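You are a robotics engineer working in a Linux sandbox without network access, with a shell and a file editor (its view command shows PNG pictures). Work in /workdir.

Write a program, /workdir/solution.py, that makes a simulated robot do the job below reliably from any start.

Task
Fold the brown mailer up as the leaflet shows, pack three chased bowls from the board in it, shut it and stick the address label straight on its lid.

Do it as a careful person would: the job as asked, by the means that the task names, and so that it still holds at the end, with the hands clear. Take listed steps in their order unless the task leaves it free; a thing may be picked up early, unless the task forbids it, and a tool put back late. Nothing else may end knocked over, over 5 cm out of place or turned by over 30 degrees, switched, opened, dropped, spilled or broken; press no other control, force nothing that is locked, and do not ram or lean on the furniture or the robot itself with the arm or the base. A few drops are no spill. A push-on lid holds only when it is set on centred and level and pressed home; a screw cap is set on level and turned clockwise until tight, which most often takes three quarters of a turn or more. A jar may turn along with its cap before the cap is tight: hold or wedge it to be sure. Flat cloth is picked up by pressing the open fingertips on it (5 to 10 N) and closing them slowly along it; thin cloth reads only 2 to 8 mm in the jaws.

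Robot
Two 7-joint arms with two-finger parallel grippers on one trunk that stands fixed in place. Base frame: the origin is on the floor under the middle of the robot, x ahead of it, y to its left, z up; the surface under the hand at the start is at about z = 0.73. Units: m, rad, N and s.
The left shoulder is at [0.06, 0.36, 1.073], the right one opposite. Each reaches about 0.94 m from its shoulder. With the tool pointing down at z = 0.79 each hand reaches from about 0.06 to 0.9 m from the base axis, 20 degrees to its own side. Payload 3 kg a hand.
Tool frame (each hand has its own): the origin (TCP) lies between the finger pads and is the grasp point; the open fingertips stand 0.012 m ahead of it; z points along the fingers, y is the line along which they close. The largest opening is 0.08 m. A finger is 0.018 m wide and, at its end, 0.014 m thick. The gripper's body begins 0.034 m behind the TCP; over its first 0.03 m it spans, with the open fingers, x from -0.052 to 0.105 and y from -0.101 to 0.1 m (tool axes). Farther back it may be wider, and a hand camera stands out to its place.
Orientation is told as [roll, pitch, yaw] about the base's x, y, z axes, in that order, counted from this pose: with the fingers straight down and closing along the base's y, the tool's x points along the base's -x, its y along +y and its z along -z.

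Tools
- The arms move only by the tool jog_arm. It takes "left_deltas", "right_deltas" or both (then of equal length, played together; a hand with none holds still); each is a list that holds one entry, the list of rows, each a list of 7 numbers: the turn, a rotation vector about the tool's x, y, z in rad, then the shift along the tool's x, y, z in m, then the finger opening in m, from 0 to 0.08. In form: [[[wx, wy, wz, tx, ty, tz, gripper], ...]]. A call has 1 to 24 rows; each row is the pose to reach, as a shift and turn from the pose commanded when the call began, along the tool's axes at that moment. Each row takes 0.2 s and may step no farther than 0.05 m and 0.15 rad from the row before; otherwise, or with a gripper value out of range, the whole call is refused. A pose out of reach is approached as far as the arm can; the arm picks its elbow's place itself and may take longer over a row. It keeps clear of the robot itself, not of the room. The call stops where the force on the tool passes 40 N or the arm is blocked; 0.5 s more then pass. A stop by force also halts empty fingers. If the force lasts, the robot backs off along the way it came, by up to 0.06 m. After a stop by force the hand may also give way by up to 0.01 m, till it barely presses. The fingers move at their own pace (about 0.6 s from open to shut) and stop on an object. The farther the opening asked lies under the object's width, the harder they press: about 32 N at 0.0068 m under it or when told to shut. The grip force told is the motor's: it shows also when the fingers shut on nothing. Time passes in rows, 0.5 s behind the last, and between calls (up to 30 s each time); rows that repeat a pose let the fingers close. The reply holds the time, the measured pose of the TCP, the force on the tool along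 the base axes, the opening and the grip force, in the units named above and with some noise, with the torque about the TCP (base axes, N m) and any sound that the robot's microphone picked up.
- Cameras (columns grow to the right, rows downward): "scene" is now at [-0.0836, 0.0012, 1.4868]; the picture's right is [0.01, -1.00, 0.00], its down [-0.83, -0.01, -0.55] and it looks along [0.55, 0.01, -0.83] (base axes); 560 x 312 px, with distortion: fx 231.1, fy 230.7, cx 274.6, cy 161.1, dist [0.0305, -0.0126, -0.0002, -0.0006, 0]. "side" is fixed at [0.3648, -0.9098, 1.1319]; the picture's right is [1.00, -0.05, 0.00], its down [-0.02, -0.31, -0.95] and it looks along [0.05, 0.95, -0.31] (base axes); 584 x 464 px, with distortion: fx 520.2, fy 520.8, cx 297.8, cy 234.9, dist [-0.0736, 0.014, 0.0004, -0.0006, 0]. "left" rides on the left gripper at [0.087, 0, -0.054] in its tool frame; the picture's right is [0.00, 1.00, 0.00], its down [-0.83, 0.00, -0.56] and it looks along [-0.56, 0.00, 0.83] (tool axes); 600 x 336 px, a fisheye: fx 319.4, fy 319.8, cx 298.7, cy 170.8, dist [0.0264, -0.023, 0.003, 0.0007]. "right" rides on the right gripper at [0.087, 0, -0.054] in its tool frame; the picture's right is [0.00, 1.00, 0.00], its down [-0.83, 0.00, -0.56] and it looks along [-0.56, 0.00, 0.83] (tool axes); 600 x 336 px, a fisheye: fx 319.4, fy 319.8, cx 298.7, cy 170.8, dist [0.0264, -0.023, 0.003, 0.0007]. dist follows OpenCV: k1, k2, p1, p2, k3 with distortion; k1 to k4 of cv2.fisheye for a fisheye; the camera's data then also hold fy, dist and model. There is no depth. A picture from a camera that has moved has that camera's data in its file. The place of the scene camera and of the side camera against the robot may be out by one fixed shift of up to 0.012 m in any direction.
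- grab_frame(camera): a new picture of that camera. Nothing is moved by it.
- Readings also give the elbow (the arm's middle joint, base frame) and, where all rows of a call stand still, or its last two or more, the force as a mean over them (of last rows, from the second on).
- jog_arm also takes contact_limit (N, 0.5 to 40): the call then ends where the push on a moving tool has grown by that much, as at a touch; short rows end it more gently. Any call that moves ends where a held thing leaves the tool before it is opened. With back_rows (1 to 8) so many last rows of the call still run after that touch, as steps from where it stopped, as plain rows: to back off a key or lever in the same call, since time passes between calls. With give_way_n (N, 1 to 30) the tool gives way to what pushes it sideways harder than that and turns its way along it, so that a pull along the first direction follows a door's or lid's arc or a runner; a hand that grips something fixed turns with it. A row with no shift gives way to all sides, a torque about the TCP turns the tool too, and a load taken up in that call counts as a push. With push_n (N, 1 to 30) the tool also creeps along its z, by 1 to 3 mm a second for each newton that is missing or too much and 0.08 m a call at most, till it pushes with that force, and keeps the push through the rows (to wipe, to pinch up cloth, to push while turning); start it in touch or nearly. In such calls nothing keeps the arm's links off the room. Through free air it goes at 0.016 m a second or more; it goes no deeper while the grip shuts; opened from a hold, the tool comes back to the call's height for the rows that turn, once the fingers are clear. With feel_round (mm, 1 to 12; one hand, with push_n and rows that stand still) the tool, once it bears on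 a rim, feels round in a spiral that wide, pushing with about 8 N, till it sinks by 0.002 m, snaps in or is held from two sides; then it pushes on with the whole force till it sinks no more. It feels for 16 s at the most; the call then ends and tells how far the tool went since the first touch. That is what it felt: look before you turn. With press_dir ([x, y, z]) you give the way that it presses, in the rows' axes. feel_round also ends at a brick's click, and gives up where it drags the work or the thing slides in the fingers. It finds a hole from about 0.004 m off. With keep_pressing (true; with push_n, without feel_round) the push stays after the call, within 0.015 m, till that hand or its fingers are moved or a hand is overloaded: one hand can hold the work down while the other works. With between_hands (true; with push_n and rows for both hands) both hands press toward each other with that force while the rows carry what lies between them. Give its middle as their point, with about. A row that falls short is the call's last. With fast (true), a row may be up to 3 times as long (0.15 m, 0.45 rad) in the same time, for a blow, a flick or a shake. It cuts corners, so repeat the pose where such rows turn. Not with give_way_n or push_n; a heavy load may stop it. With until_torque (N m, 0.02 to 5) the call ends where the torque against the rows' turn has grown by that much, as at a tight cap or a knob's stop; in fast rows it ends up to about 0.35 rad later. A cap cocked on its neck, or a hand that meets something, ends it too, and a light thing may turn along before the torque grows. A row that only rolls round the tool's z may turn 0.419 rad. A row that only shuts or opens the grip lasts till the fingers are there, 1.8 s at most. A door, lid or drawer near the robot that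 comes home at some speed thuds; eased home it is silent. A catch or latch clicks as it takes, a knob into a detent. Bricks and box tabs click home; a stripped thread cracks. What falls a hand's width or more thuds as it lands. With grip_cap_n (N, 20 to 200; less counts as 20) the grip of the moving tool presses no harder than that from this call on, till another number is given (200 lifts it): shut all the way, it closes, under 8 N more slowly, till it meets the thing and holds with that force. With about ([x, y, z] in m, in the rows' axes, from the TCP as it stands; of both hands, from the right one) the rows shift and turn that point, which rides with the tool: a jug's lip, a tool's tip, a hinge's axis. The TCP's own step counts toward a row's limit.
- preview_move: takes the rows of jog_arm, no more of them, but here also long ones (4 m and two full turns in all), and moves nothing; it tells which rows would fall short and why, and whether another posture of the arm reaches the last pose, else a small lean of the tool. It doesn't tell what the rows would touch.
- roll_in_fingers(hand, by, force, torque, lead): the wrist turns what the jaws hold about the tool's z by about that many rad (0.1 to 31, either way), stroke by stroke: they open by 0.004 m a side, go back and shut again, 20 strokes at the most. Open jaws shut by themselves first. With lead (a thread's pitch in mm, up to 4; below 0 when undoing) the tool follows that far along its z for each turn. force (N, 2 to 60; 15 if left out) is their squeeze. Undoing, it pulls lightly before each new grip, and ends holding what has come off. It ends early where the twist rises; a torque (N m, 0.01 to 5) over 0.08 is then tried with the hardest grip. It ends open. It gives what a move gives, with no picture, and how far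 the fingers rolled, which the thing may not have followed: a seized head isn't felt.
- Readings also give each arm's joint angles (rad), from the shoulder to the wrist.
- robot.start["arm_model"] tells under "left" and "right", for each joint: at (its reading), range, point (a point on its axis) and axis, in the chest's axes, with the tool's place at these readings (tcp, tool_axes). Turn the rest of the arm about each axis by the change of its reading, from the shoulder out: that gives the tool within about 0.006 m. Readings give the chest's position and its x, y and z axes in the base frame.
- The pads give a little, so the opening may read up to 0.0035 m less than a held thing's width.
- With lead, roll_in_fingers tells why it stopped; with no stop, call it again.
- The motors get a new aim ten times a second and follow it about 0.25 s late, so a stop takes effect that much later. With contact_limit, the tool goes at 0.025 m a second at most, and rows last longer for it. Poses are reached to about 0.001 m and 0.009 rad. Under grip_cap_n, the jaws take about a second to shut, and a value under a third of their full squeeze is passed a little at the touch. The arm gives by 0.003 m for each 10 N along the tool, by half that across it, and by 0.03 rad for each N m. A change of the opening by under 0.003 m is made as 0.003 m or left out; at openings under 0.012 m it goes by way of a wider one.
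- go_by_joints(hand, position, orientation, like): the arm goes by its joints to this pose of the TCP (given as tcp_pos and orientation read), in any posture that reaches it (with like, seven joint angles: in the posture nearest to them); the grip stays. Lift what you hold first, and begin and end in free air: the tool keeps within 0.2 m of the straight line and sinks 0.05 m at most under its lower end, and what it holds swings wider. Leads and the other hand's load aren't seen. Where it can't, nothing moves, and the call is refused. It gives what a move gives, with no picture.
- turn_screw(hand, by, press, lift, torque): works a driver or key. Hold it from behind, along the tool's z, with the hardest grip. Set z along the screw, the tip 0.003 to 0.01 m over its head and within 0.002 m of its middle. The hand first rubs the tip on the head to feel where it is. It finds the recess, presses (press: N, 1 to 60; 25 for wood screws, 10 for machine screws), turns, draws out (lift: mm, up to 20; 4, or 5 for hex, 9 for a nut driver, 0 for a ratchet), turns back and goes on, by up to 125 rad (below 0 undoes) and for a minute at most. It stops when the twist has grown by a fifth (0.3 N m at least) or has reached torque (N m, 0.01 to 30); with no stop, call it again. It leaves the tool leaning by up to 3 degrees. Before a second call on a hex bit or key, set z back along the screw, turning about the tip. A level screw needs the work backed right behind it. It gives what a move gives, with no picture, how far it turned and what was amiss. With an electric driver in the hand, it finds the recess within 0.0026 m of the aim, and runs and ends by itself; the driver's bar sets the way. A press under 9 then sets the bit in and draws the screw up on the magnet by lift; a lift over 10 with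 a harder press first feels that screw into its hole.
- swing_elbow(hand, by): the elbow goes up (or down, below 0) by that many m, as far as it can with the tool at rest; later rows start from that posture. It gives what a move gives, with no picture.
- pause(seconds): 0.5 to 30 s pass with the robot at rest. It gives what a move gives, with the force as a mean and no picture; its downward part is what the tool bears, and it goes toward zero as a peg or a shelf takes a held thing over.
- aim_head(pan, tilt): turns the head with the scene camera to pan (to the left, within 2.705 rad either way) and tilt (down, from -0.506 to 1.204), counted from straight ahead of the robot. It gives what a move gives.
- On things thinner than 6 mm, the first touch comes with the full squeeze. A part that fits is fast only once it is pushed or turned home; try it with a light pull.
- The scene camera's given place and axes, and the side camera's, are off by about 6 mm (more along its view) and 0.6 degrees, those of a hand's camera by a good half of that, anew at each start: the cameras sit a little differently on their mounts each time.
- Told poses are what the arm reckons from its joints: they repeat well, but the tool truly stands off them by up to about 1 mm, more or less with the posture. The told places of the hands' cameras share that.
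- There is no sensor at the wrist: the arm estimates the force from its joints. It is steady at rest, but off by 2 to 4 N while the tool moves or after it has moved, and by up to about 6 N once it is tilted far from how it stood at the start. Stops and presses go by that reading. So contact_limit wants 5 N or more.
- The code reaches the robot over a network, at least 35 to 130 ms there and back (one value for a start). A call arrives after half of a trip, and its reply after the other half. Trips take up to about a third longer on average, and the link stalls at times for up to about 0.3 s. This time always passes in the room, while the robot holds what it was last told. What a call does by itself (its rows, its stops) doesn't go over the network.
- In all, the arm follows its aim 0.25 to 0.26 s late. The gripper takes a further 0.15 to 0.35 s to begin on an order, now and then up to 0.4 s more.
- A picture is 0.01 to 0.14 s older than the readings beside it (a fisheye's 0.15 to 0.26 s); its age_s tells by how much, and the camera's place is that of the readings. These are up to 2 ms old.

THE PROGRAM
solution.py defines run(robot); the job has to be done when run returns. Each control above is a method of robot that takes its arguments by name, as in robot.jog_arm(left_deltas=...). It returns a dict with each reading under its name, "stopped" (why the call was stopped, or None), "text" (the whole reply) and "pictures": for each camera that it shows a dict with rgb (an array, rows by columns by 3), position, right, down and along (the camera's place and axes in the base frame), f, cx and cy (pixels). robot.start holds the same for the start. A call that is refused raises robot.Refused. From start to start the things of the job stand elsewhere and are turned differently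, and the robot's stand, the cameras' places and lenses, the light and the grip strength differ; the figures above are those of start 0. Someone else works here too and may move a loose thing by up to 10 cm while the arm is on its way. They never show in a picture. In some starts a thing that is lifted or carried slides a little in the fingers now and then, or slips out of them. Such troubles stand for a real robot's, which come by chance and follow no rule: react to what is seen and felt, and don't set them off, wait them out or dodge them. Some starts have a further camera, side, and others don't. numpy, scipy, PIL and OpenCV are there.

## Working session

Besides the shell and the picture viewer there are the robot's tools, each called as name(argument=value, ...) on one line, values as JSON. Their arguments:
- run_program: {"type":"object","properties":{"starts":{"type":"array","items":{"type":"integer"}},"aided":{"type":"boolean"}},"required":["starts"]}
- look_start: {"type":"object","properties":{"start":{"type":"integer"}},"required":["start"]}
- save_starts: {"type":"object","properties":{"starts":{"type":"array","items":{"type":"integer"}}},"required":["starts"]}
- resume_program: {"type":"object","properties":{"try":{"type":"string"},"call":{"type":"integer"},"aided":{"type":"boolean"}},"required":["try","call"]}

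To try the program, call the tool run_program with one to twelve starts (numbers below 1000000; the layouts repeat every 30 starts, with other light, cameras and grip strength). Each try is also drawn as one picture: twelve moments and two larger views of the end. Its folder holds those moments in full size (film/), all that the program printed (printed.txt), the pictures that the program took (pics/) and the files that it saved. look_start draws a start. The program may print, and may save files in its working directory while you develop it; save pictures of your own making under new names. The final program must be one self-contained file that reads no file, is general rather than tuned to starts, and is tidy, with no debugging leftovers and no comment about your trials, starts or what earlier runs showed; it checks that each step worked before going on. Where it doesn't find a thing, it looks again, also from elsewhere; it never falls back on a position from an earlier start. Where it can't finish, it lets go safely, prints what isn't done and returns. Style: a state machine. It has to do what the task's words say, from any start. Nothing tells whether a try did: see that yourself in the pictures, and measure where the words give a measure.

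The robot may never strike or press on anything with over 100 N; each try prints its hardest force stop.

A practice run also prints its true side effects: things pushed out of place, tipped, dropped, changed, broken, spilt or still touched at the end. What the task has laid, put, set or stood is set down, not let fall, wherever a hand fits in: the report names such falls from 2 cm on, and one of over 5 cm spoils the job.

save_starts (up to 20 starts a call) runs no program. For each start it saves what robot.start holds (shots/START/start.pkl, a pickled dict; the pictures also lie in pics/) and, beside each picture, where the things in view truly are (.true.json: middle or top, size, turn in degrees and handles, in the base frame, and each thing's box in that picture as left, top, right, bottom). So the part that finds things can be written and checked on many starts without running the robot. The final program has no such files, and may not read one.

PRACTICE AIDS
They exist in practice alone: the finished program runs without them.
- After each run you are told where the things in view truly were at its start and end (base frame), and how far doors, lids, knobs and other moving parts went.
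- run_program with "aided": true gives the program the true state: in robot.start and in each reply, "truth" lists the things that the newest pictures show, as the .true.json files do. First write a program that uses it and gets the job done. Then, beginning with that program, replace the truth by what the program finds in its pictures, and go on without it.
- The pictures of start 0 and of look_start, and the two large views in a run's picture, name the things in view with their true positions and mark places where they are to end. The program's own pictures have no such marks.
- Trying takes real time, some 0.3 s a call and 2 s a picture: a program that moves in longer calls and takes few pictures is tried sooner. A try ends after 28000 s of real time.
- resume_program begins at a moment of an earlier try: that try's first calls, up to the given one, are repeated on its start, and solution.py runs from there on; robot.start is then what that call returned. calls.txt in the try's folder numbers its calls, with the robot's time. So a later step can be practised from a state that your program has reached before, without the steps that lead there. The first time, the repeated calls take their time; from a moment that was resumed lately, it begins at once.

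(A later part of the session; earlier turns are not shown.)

View /workdir/v/sc0.png

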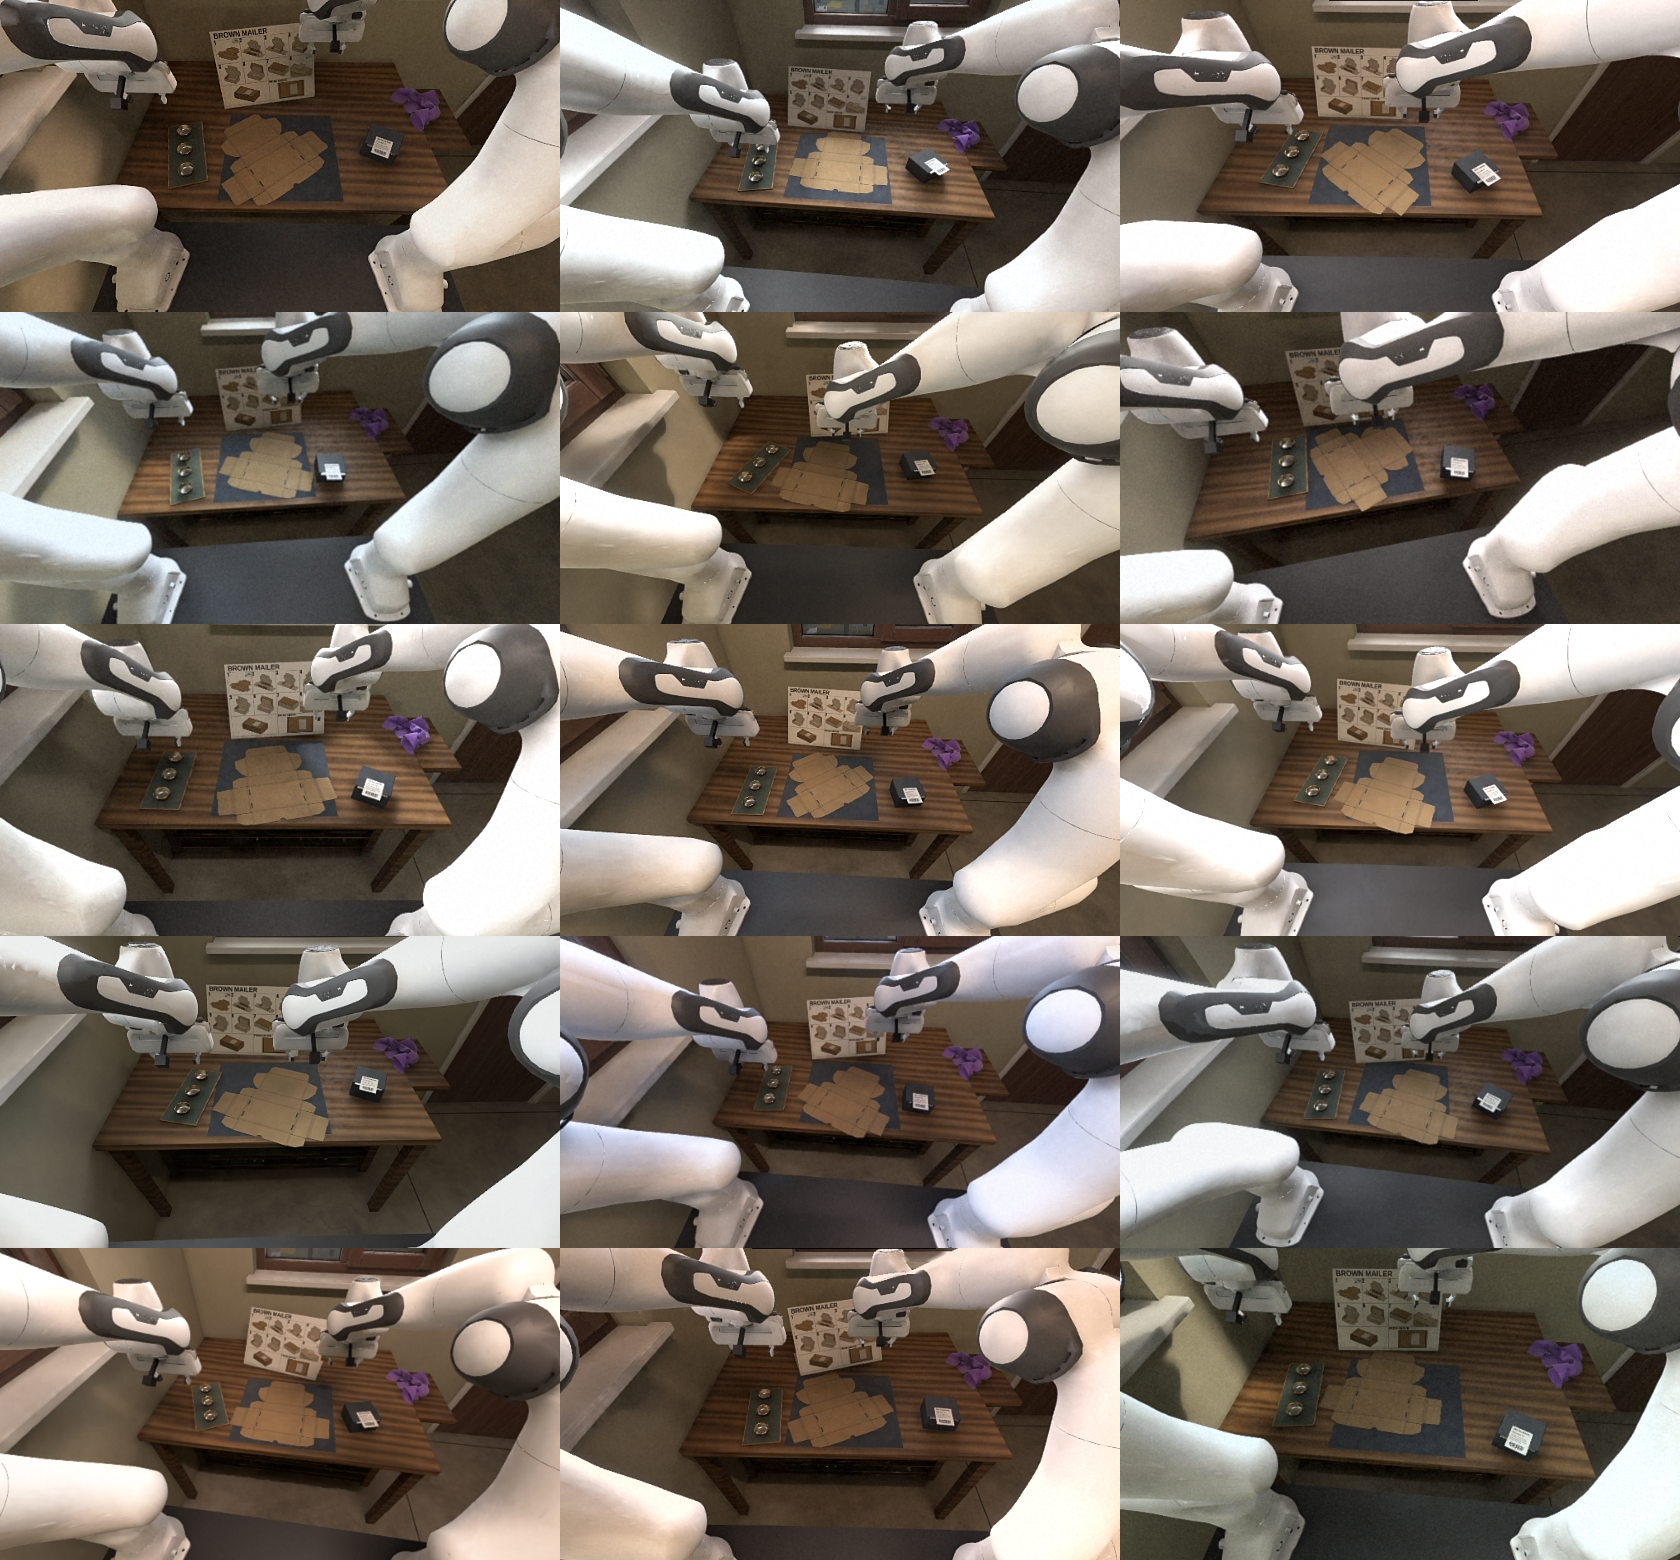

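View /workdir/v/sc1.png

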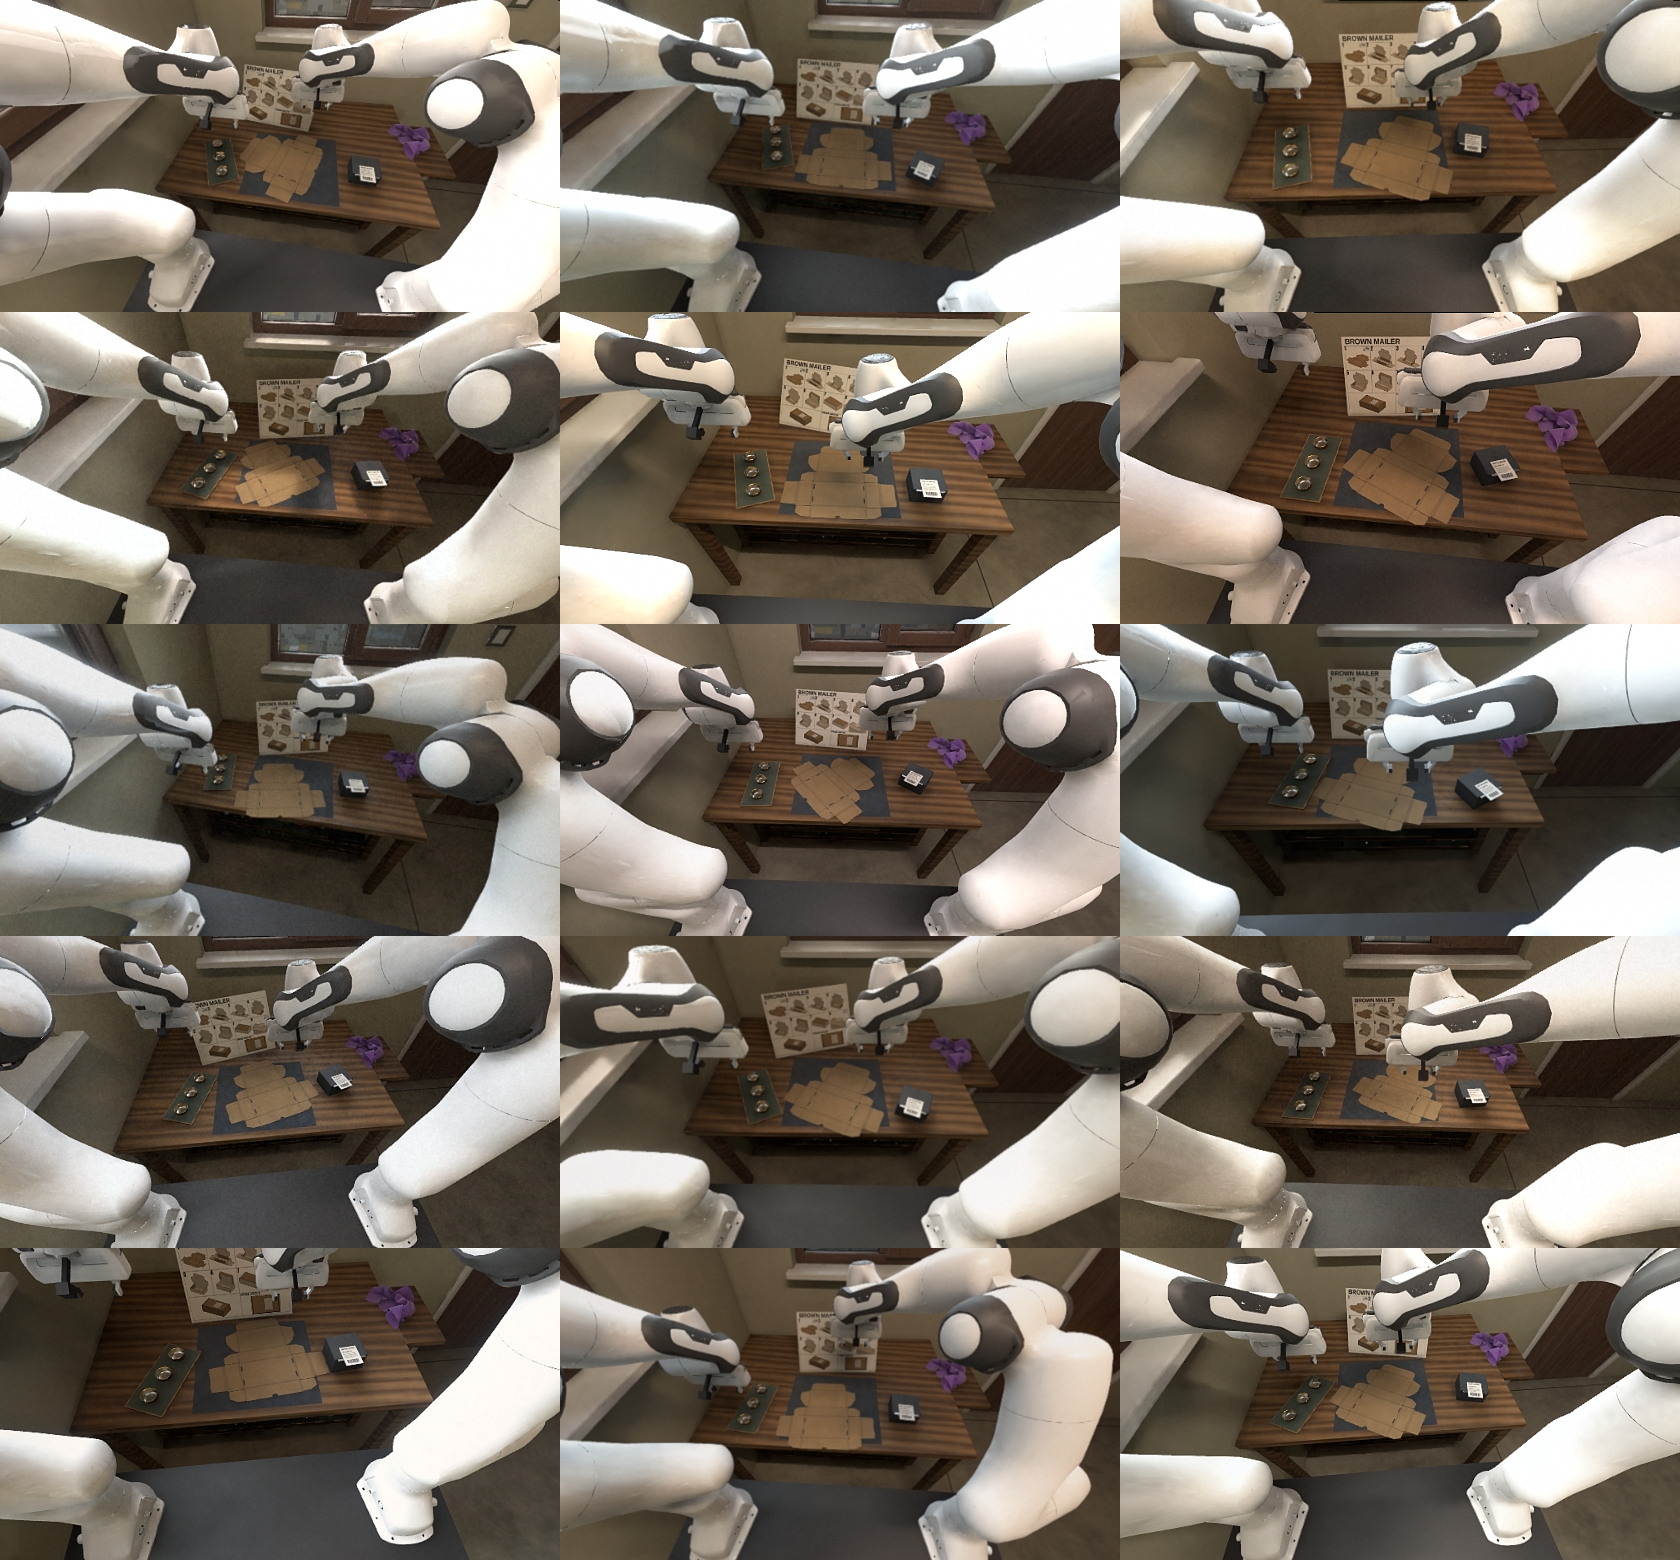

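```bash
cd /workdir; python3 -c "
import json,pickle,glob
for s in range(30):
    th={}
    for c in ['scene','left','right','side']:
        try: d=json.load(open(f'shots/{s}/pics/000_{c}.true.json'))
        except: continue
        for t in d['things']:
            th[(t['name'],tuple(t.get('centre',t.get('top'))))]=t
    o=[]
    for (n,c),t in sorted(th.items()):
        if n in('brown mailer','address label','leaflet'): o.append(f'{n[:5]} {c[0]:.2f},{c[1]:.2f},{t[\"yaw\"]:.0f}')
    b=[c for (n,c) in th if n=='chased bowl']
    print(s,o,len(b), sorted(set(n for n,c in th if not n.startswith('brown') and n not in('address label','chased bowl','board','leaflet','label feeder'))))
"
```

```text
0 ['addre 0.43,-0.37,-116', 'brown 0.39,0.01,-53', 'leafl 0.82,0.06,-78'] 3 []
1 ['addre 0.60,-0.36,-55', 'brown 0.60,0.05,-93'] 3 []
2 ['addre 0.43,-0.32,-58', 'brown 0.48,0.12,-129'] 3 []
3 ['addre 0.42,-0.30,-94', 'brown 0.49,-0.01,-108'] 3 []
4 ['addre 0.49,-0.38,-80', 'brown 0.44,0.07,-102'] 3 []
5 ['addre 0.38,-0.35,-110', 'brown 0.52,0.05,-157'] 3 []
6 ['addre 0.51,-0.34,-116', 'brown 0.54,-0.01,-80'] 3 []
7 ['addre 0.48,-0.31,-82', 'brown 0.56,0.03,-54'] 3 []
8 ['addre 0.43,-0.38,-69', 'brown 0.43,0.07,-107'] 3 []
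9 ['addre 0.67,-0.38,-113', 'brown 0.59,-0.01,-111'] 3 []
10 ['addre 0.49,-0.30,-98', 'brown 0.49,0.03,-115'] 3 []
11 ['addre 0.48,-0.33,-123', 'brown 0.43,0.01,-104'] 3 []
12 ['addre 0.57,-0.29,-74', 'brown 0.57,0.06,-93'] 3 []
13 ['addre 0.54,-0.37,-97', 'brown 0.59,0.00,-67'] 3 []
14 ['addre 0.33,-0.32,-116', 'brown 0.48,0.12,-95', 'leafl 0.86,0.12,-86'] 3 []
15 ['addre 0.48,-0.28,-93', 'brown 0.55,0.03,-16'] 3 []
16 ['addre 0.51,-0.28,-115', 'brown 0.55,0.06,-89'] 3 []
17 ['addre 0.49,-0.31,-103', 'brown 0.43,-0.02,-110'] 3 []
18 ['addre 0.53,-0.39,-81', 'brown 0.54,0.02,-59'] 3 []
19 ['addre 0.53,-0.32,-92', 'brown 0.55,0.00,-90'] 3 []
20 ['addre 0.45,-0.30,-70', 'brown 0.41,0.05,-116'] 3 []
21 ['addre 0.70,-0.22,-83', 'brown 0.62,0.13,-79'] 3 []
22 ['addre 0.61,-0.34,-126', 'brown 0.60,0.07,-140'] 3 []
23 ['addre 0.56,-0.36,-60', 'brown 0.57,0.08,-109'] 3 []
24 ['addre 0.52,-0.37,-72', 'brown 0.50,-0.05,-74'] 3 []
25 ['addre 0.44,-0.31,-113', 'brown 0.50,0.01,-113'] 3 []
26 ['addre 0.54,-0.34,-84', 'brown 0.58,0.02,-114'] 3 []
27 ['addre 0.48,-0.34,-84', 'brown 0.50,-0.05,-84'] 3 []
28 ['addre 0.47,-0.28,-94', 'brown 0.42,0.07,-88', 'leafl 0.89,0.04,-87'] 3 []
29 ['addre 0.46,-0.40,-101', 'brown 0.45,0.03,-118'] 3 []
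```

```bash
cd /workdir; cat > solution.py <<'EOF'
import numpy as np, cv2, json, pickle
from scipy.spatial.transform import Rotation as Rot
R0=np.diag([-1.,1,-1])
def ori2R(o): return Rot.from_euler('xyz',o).as_matrix()@R0
def R2ori(R): return Rot.from_matrix(R@R0).as_euler('xyz')
CAM=np.array([0.087,0,-0.054])
def look_pose(campos,target,up):
    a=np.array(target,float)-campos; a/=np.linalg.norm(a)
    d=-np.array(up,float); d-=a*(d@a); d/=np.linalg.norm(d)
    r=np.cross(d,a)
    C=np.array([[0,1,0],[-0.8271,0,-0.5619],[-0.5619,0,0.8271]]).T
    R=np.stack([r,d,a],1)@C.T
    return campos-R@CAM,R
def run(robot):
    s=robot.start
    print(json.dumps(s.get('truth'),indent=0)[:200])
    n=[0]
    def shot(h,p,R,name):
        try:
            r=robot.go_by_joints(hand=h,position=list(map(float,p)),orientation=list(map(float,R2ori(R))))
        except robot.Refused as e:
            print('refused',name,e); return
        robot.pause(seconds=0.5)
        g=robot.grab_frame(camera=h)
        print(name,r['text'][:300]); print(g.keys(), g['text'])
        pickle.dump(g,open(name+'.pkl','wb'))
        cv2.imwrite(name+'.png',g['pictures'][h]['rgb'][...,::-1])
    L=np.array([0.825,0.06,0.863]); yaw=np.radians(12)
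    f=np.array([np.cos(yaw),np.sin(yaw),0]); l=np.array([-f[1],f[0],0])
    nrm=-f*np.cos(0.5)+np.array([0,0,1])*np.sin(0.5)
    up=f*np.sin(0.5)+np.array([0,0,1])*np.cos(0.5)
    shot('left',np.array([0.35,0.5,1.1]),R0,'away')
    k=0
    for du,dl,dist in [(0,0,0.3),(0.05,0.12,0.17),(0.05,0.0,0.17),(0.05,-0.12,0.17),(-0.02,-0.12,0.17),(-0.02,0,0.17),(-0.02,0.12,0.17),(-0.08,0.08,0.17),(-0.08,-0.08,0.17)]:
        t=L+up*du+l*dl
        p,R=look_pose(t+nrm*dist+np.array([0,0,0.02]),t,-up)
        shot('right',p,R,f'leaf{k}');k+=1
    M=np.array([0.43,0.04,0.731])
    p,R=look_pose(M+[0,0,0.42],M,[-0.8,-0.6,0]); shot('right',p,R,'blank0')
    for k,(a,b) in enumerate([(0.1,0.1),(0.1,-0.1),(-0.06,-0.1),(-0.06,0.1)]):
        t=M+a*np.array([0.8,0.6,0])+b*np.array([-0.6,0.8,0])
        p,R=look_pose(t+[0,0,0.22],t,[-0.8,-0.6,0]); shot('right',p,R,f'blank{k+1}')
    F=np.array([0.427,-0.37,0.805])
    p,R=look_pose(F+[0,0,0.2],F,[-1,0,0]); shot('right',p,R,'label0')
    p,R=look_pose(F+[-0.14,0.06,0.1],F,[0,0,-1]); shot('right',p,R,'label1')
    p,R=look_pose(F+[0.02,0.16,0.1],F,[0,0,-1]); shot('right',p,R,'label2')
    B=np.array([0.444,0.362,0.751])
    p,R=look_pose(B+[0,0,0.2],B,[-1,0,0]); shot('left',p,R,'bowl0')
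    p,R=look_pose(B+[-0.1,0,0.1],B,[-1,0,0]); shot('left',p,R,'bowl1')
EOF
```

```text
(no output)
```

run_program(starts=[0], aided=true)

```text
start 0: the program ran to its end; ended at 63 s after 56 calls; force stops 1, the hardest at 112 N; side effects: none; picture: runs/003_start0/film.png
truly, at the start (base frame, m): brown mailer middle [0.393, 0.005, 0.731], turned -53.0 degrees; chased bowl middle [0.536, 0.386, 0.751], turned -75.0 degrees; brown mailer inside top [0.396, 0.008, 0.733], turned -53.0 degrees; chased bowl middle [0.444, 0.362, 0.751], turned -75.0 degrees; chased bowl middle [0.353, 0.338, 0.751], turned -75.0 degrees; address label middle [0.427, -0.37, 0.805], turned -116.0 degrees; board middle [0.444, 0.362, 0.735], turned -75.0 degrees; leaflet middle [0.825, 0.06, 0.863], turned -78.0 degrees; brown mailer right inner wall middle [0.507, -0.146, 0.731], turned to 0.0 degrees (shut 90.0, open 0.0); brown mailer right back ear middle [0.536, -0.045, 0.731], turned to 0.0 degrees (shut 90.0, open 0.0); brown mailer right wall top middle [0.489, -0.122, 0.731], turned to 0.0 degrees (shut 90.0, open 0.0); brown mailer right lid wing middle [0.597, 0.019, 0.731], turned to 0.0 degrees (shut 90.0, open 0.0); brown mailer left lid wing middle [0.463, 0.197, 0.731], turned to 0.0 degrees (shut 90.0, open 0.0); brown mailer right outer wall middle [0.471, -0.098, 0.731], turned to -0.0 degrees (shut 90.0, open 0.0); brown mailer left back ear middle [0.385, 0.157, 0.731], turned to 0.0 degrees (shut 90.0, open 0.0); brown mailer left inner wall middle [0.279, 0.157, 0.731], turned to 0.0 degrees (shut 90.0, open 0.0)
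truly, at the end (base frame, m): brown mailer middle [0.393, 0.005, 0.731], turned -53.0 degrees; chased bowl middle [0.536, 0.386, 0.751], turned -75.0 degrees; brown mailer inside top [0.396, 0.008, 0.733], turned -53.0 degrees; chased bowl middle [0.444, 0.362, 0.751], turned -75.0 degrees; chased bowl middle [0.353, 0.338, 0.751], turned -75.0 degrees; address label middle [0.427, -0.37, 0.805], turned -116.0 degrees; board middle [0.444, 0.362, 0.735], turned -75.0 degrees; label feeder middle [0.466, -0.389, 0.767], turned -116.0 degrees; brown mailer left lid wing middle [0.463, 0.197, 0.731], turned to 0.0 degrees (shut 90.0, open 0.0); brown mailer left back ear middle [0.385, 0.157, 0.731], turned to 0.0 degrees (shut 90.0, open 0.0); brown mailer right front ear middle [0.401, -0.146, 0.731], turned to -0.0 degrees (shut 90.0, open 0.0); brown mailer right inner wall middle [0.507, -0.146, 0.731], turned to 0.0 degrees (shut 90.0, open 0.0); brown mailer right wall top middle [0.489, -0.122, 0.731], turned to 0.0 degrees (shut 90.0, open 0.0); brown mailer right outer wall middle [0.471, -0.098, 0.731], turned to -0.0 degrees (shut 90.0, open 0.0); brown mailer tuck flap middle [0.593, 0.156, 0.731], turned to -0.0 degrees (shut 90.0, open 0.0); brown mailer left inner wall middle [0.279, 0.157, 0.731], turned to 0.0 degrees (shut 90.0, open 0.0)
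truly, parts that move: brown mailer right inner wall turns from 90 (shut) to 0 (open) degrees: 0 at the start, 0 to 0 on the way, 0 at the end; brown mailer right back ear turns from 90 (shut) to 0 (open) degrees: 0 at the start, 0 to 0 on the way, 0 at the end; brown mailer right wall top turns from 90 (shut) to 0 (open) degrees: 0 at the start, 0 to 0 on the way, 0 at the end; brown mailer right lid wing turns from 90 (shut) to 0 (open) degrees: 0 at the start, 0 to 0 on the way, 0 at the end; brown mailer left lid wing turns from 90 (shut) to 0 (open) degrees: 0 at the start, 0 to 0 on the way, 0 at the end; brown mailer right outer wall turns from 90 (shut) to 0 (open) degrees: -0 at the start, -0 to -0 on the way, -0 at the end; brown mailer left back ear turns from 90 (shut) to 0 (open) degrees: 0 at the start, 0 to 0 on the way, 0 at the end; brown mailer left inner wall turns from 90 (shut) to 0 (open) degrees: 0 at the start, 0 to 0 on the way, 0 at the end
, 0.6, -0.8]
left_wrist_torque: [0.05, 0.16, 0.33]
left_gripper_width: 0.08
left_finger_force: 0.0
left_joint angles: [-0.175, -0.654, -0.059, 2.698, -0.028, 1.093, -0.22]
left_elbow: 
dict_keys(['stopped', 'text', 'taken', 'truth', 'pictures']) taken
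blank4 time: 39.6
left_tcp_pos: [0.3925, 0.439, 1.0662]
left_orientation: [-0.011, -0.009, -0.009]
left_contact_force: [-0.3, 2.0, 0.3]
left_wrist_torque: [-0.07, 0.25, 0.22]
left_gripper_width: 0.08
left_finger_force: 0.1
left_joint angles: [-0.175, -0.656, -0.059, 2.697, -0.028, 1.093, -0.22]
left_elbow:
dict_keys(['stopped', 'text', 'taken', 'truth', 'pictures']) taken
label0 time: 43.3
left_tcp_pos: [0.3928, 0.439, 1.0663]
left_orientation: [-0.009, -0.009, -0.009]
left_contact_force: [-0.5, 1.3, 1.1]
left_wrist_torque: [-0.03, 0.24, 0.15]
left_gripper_width: 0.08
left_finger_force: 0.0
left_joint angles: [-0.175, -0.654, -0.059, 2.697, -0.028, 1.093, -0.22]
left_elbow:
dict_keys(['stopped', 'text', 'taken', 'truth', 'pictures']) taken
label1 time: 48.9
left_tcp_pos: [0.3928, 0.439, 1.0662]
left_orientation: [-0.011, -0.009, -0.009]
left_contact_force: [-0.1, 2.2, -0.1]
left_wrist_torque: [-0.04, 0.16, 0.07]
left_gripper_width: 0.08
left_finger_force: 0.1
left_joint angles: [-0.175, -0.654, -0.059, 2.697, -0.028, 1.093, -0.218]
left_elbo
dict_keys(['stopped', 'text', 'taken', 'truth', 'pictures']) taken
label2 time: 54.3
left_tcp_pos: [0.3928, 0.439, 1.0662]
left_orientation: [-0.011, -0.009, -0.009]
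left_contact_force: [0.9, 0.4, -0.8]
left_wrist_torque: [0.02, 0.19, -0.09]
left_gripper_width: 0.08
left_finger_force: 0.0
left_joint angles: [-0.175, -0.654, -0.059, 2.697, -0.028, 1.093, -0.22]
left_elbow:
dict_keys(['stopped', 'text', 'taken', 'truth', 'pictures']) taken
bowl0 time: 58.0
left_tcp_pos: [0.4857, 0.3619, 0.8576]
left_orientation: [0.002, 0.599, -0.002]
left_contact_force: [1.4, 2.2, 0.5]
left_wrist_torque: [-0.03, 0.32, -0.04]
left_gripper_width: 0.08
left_finger_force: 0.0
left_joint angles: [0.054, 0.333, -0.059, 2.196, 0.014, 1.213, -0.017]
left_elbow: [0
dict_keys(['stopped', 'text', 'taken', 'truth', 'pictures']) taken
bowl1 time: 61.6
left_tcp_pos: [0.4393, 0.3623, 0.8143]
left_orientation: [0.005, -0.187, 0.002]
left_contact_force: [0.2, 1.2, 0.3]
left_wrist_torque: [-0.05, 0.14, 0.06]
left_gripper_width: 0.08
left_finger_force: 0.0
left_joint angles: [-0.499, 0.188, 0.262, 2.773, -1.082, 0.009, 0.838]
left_elbow: [0.
dict_keys(['stopped', 'text', 'taken', 'truth', 'pictures']) taken
```

```bash
cd /workdir/runs/003_start0; ls . film pics | head -100; head -c 1500 printed.txt; head -8 calls.txt
```

```text
.:
away.pkl
away.png
blank0.pkl
blank0.png
blank2.pkl
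blank2.png
blank3.pkl
blank3.png
blank4.pkl
blank4.png
bowl0.pkl
bowl0.png
bowl1.pkl
bowl1.png
calls.txt
film
film.png
label0.pkl
label0.png
label1.pkl
label1.png
label2.pkl
label2.png
leaf0.pkl
leaf0.png
leaf2.pkl
leaf2.png
leaf3.pkl
leaf3.png
leaf4.pkl
leaf4.png
leaf5.pkl
leaf5.png
leaf6.pkl
leaf6.png
leaf7.pkl
leaf7.png
leaf8.pkl
leaf8.png
pics
printed.txt
solution.py

film:
00_0s.png
01_5s.png
02_11s.png
03_16s.png
04_22s.png
05_29s.png
06_36s.png
07_43s.png
08_49s.png
09_54s.png
10_62s.png
11_63s.png

pics:
000_left.json
000_left.png
000_right.json
000_right.png
000_scene.json
000_scene.png
000_side.json
000_side.png
003_left.json
003_left.png
006_right.json
006_right.png
011_right.json
011_right.png
015_right.json
015_right.png
018_right.json
018_right.png
021_right.json
021_right.png
025_right.json
025_right.png
029_right.json
029_right.png
032_right.json
032_right.png
036_right.json
036_right.png
040_right.json
040_right.png
044_right.json
044_right.png
047_right.json
047_right.png
051_right.json
051_right.png
055_right.json
055_right.png
059_right.json
059_right.png
062_left.json
[
{
"name": "brown mailer",
"centre": [
0.393,
0.005,
0.731
],
"size": [
0.206,
0.118,
0.003
],
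"yaw": -53.0,
"tilt": 0,
"foot_top_z": [
0.73,
0.733
]
},
{
"name": "chased bowl",
"centre": [
0.536,
0.
away time: 1.1
left_tcp_pos: [0.3933, 0.4391, 1.0658]
left_orientation: [-0.01, -0.007, -0.012]
left_contact_force: [-0.8, 0.5, -0.7]
left_wrist_torque: [0.17, 0.06, 0.14]
left_gripper_width: 0.08
left_finger_force: 0.0
left_joint angles: [-0.175, -0.653, -0.059, 2.697, -0.026, 1.093, -0.222]
left_elbow:
dict_keys(['stopped', 'text', 'taken', 'truth', 'pictures']) taken
leaf0 time: 3.9
left_tcp_pos: [0.3928, 0.4393, 1.0659]
left_orientation: [-0.009, -0.009, -0.009]
left_contact_force: [-1.1, -1.2, 0.8]
left_wrist_torque: [0.27, -0.1, 0.13]
left_gripper_width: 0.08
left_finger_force: 0.1
left_joint angles: [-0.176, -0.654, -0.059, 2.697, -0.028, 1.091, -0.218]
left_elbow
dict_keys(['stopped', 'text', 'taken', 'truth', 'pictures']) taken
refused leaf1 it found no way there; nothing moved
leaf2 time: 7.4
left_tcp_pos: [0.3926, 0.439, 1.066]
left_orientation: [-0.011, -0.009, -0.009]
left_contact_force: [-1.6, -0.4, 0.8]
left_wrist_torque: [0.21, -0.08, 0.22]
left_gripper_width: 0.08
left_finger_force: 0.0
left_joint angles: [-0.176, -0.654, -0.059, 2.698, -0.028, 1.093, -0.218]
left_elbow:
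dict_keys(['stopped', 'text', 'taken', 'truth', 'pictures']) taken
leaf3 time: 9.9
left_tcp_pos: [0.393, 0.4387, 1.066]
left_orientation: [-0.011, -0.009, -0.01]
left_contact_force: [-1.4, -0.2,1 1.1 s go_by_joints
2 2.2 s pause
3 2.4 s grab_frame
4 3.9 s go_by_joints
5 5.0 s pause
6 5.1 s grab_frame
7 7.4 s go_by_joints
8 8.5 s pause
```

View /workdir/runs/003_start0/film.png

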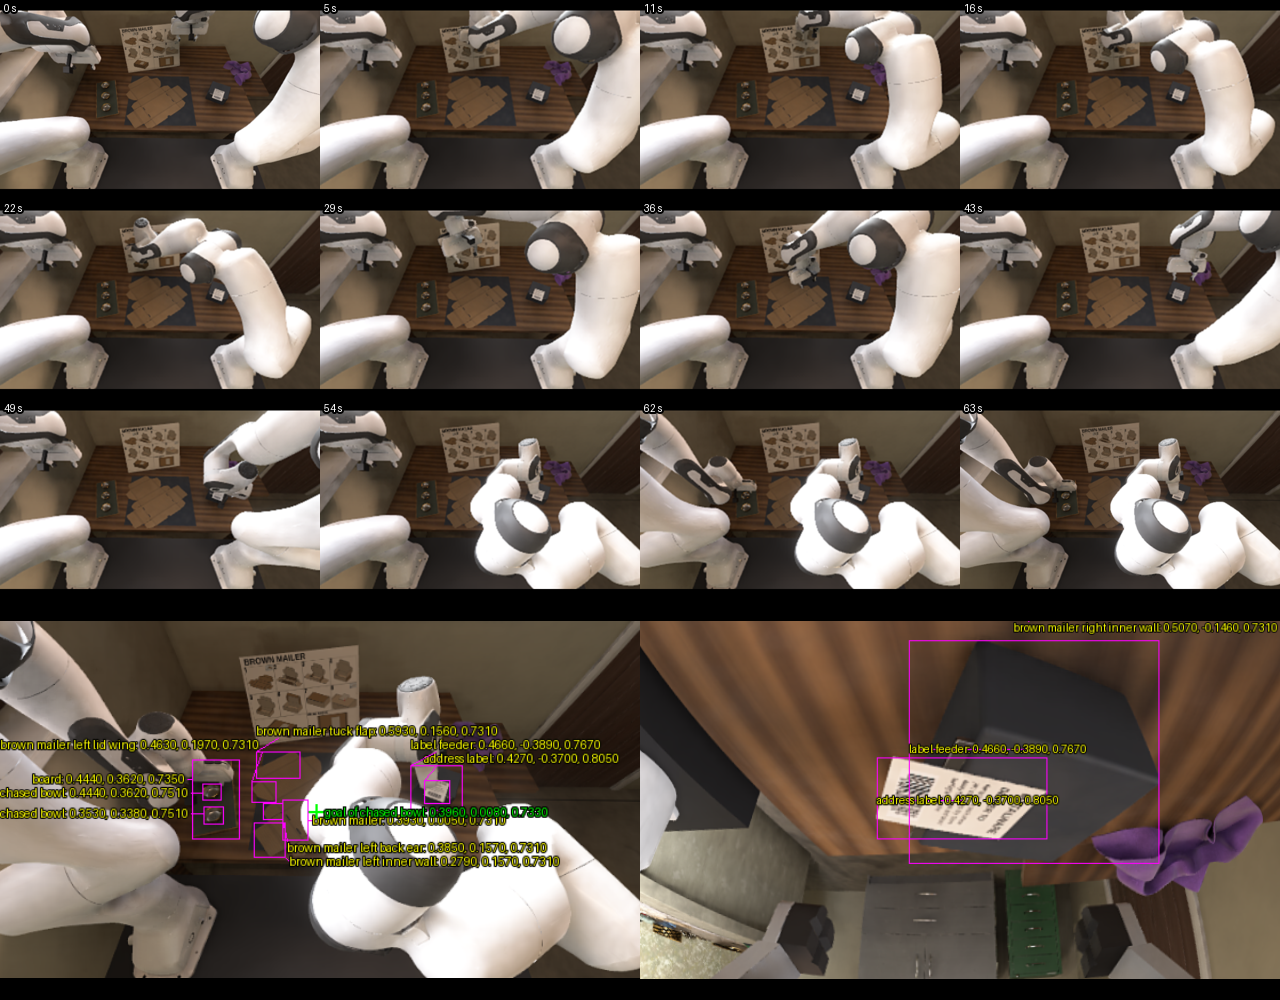

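```bash
cd /workdir/runs/003_start0; python3 -c "
import cv2,numpy as np
def L(n): return cv2.resize(cv2.rotate(cv2.imread(n+'.png'),cv2.ROTATE_180),None,fx=1.6,fy=1.6,interpolation=cv2.INTER_CUBIC)
cv2.imwrite('/workdir/v/a.png',np.vstack([np.hstack([L('leaf0'),L('leaf2')]),np.hstack([L('leaf3'),L('leaf4')])]))
cv2.imwrite('/workdir/v/b.png',np.vstack([np.hstack([L('leaf5'),L('leaf6')]),np.hstack([L('leaf7'),L('leaf8')])]))
"
```

```text
(no output)
```

View /workdir/v/a.png

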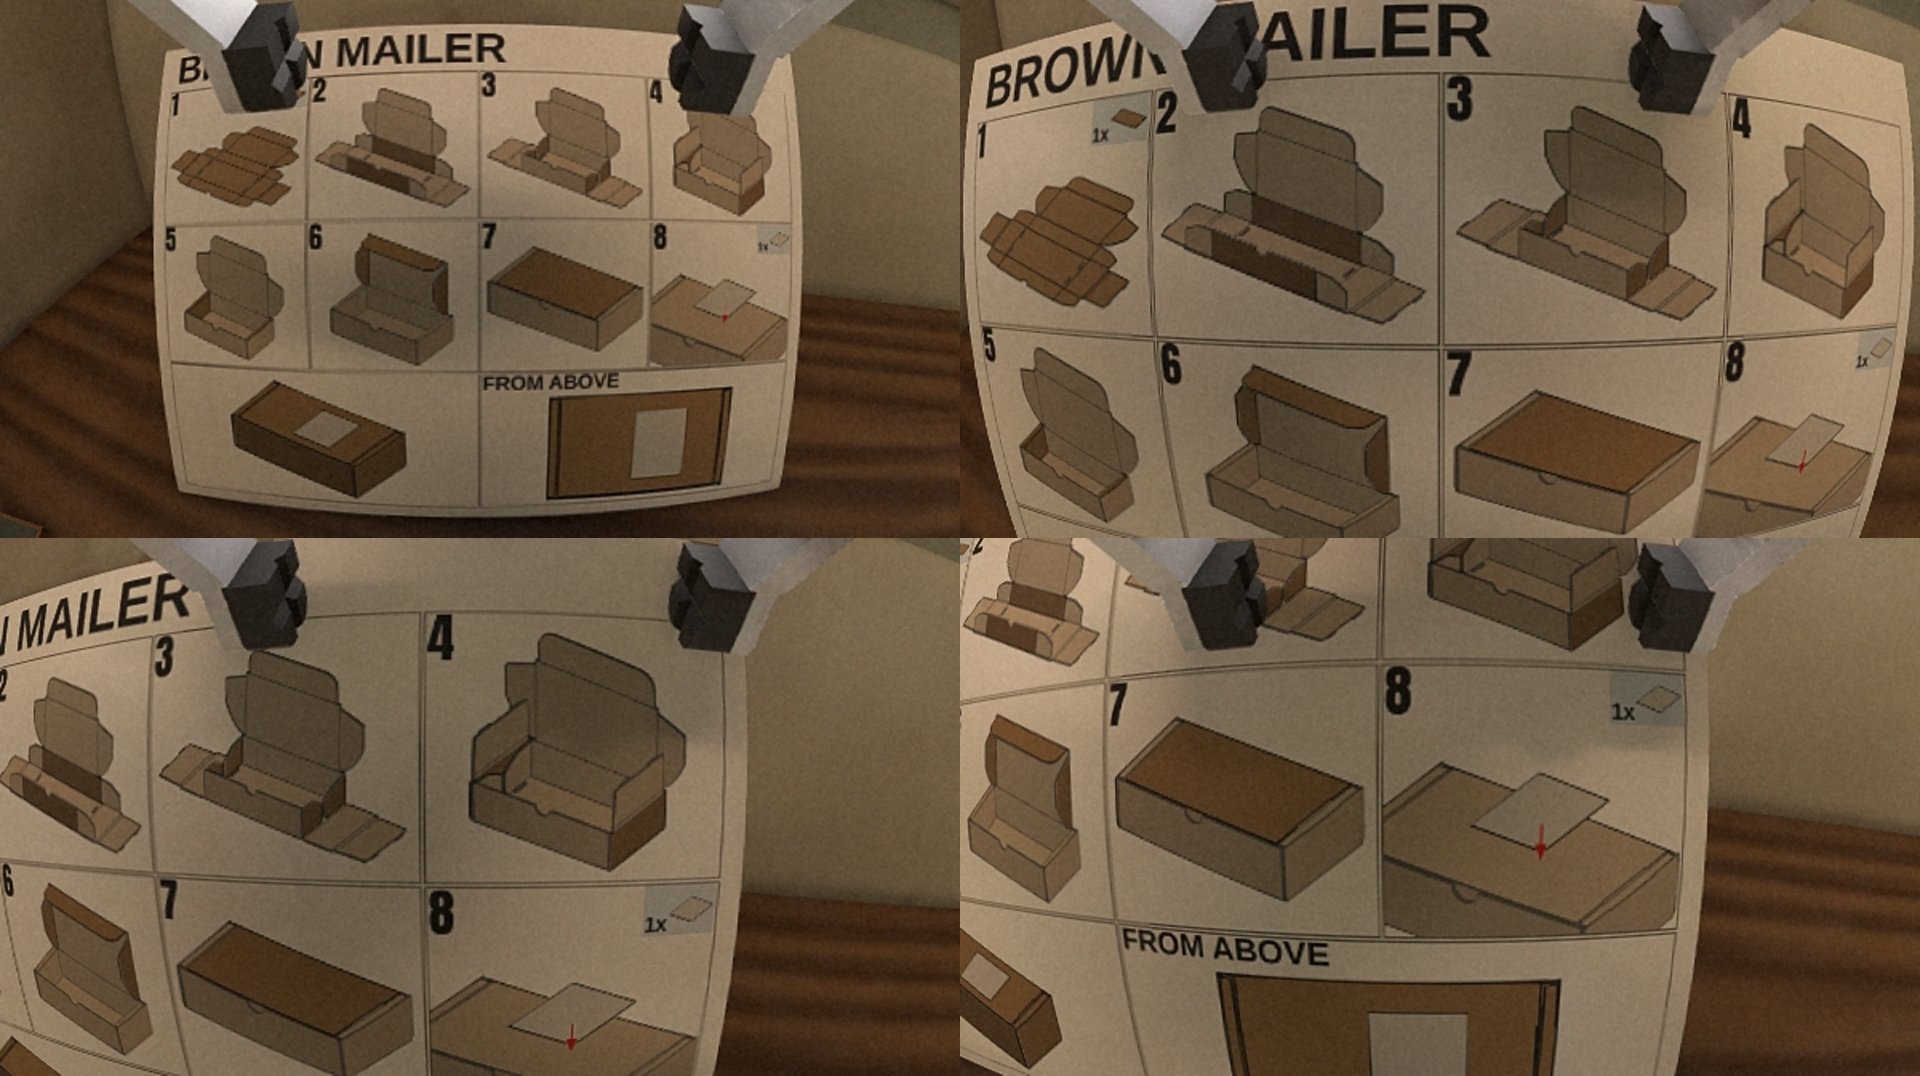

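View /workdir/v/b.png

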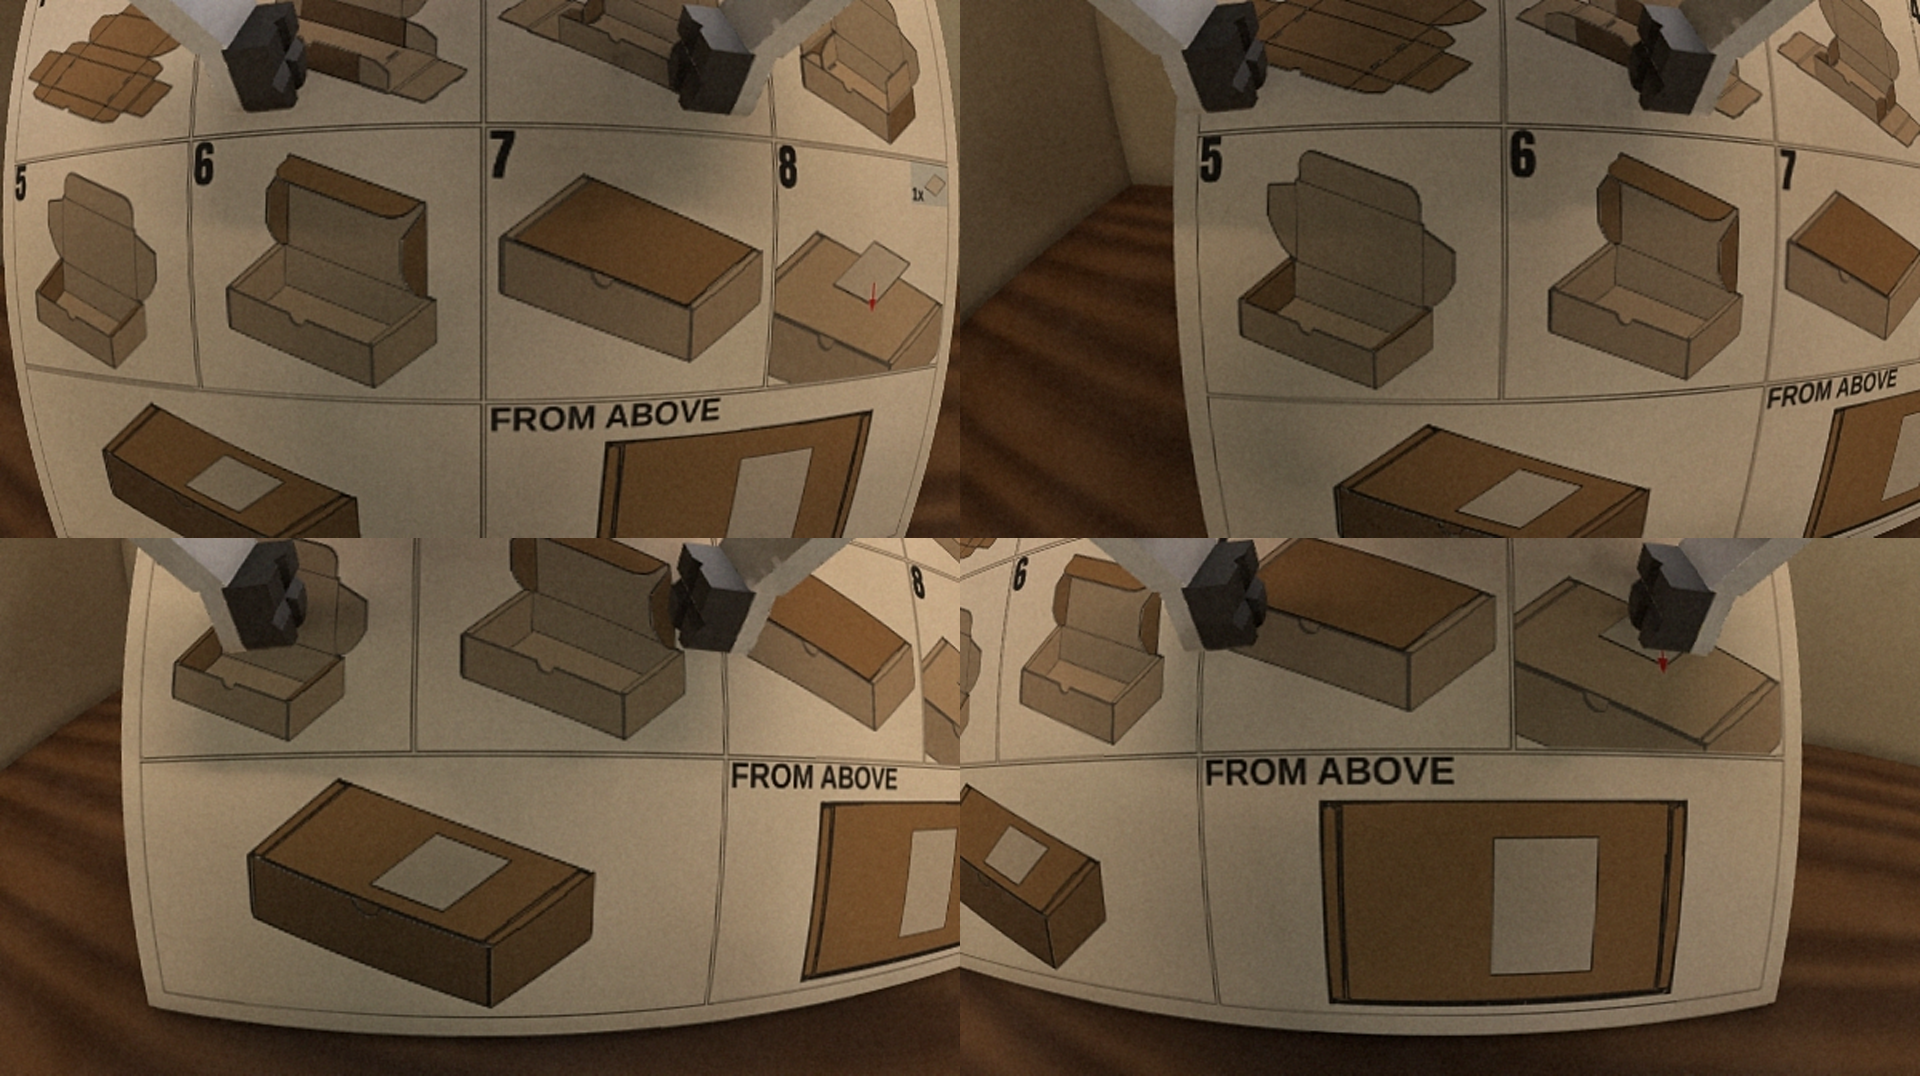

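```bash
cd /workdir/runs/003_start0; python3 -c "
import cv2,numpy as np
def L(n): return cv2.resize(cv2.rotate(cv2.imread(n+'.png'),cv2.ROTATE_180),None,fx=1.5,fy=1.5,interpolation=cv2.INTER_CUBIC)
cv2.imwrite('/workdir/v/a.png',np.vstack([np.hstack([L('blank0'),L('blank2')]),np.hstack([L('blank3'),L('blank4')])]))
cv2.imwrite('/workdir/v/b.png',np.vstack([np.hstack([L('label0'),L('label1')]),np.hstack([L('bowl0'),L('bowl1')])]))
"
```

```text
(no output)
```

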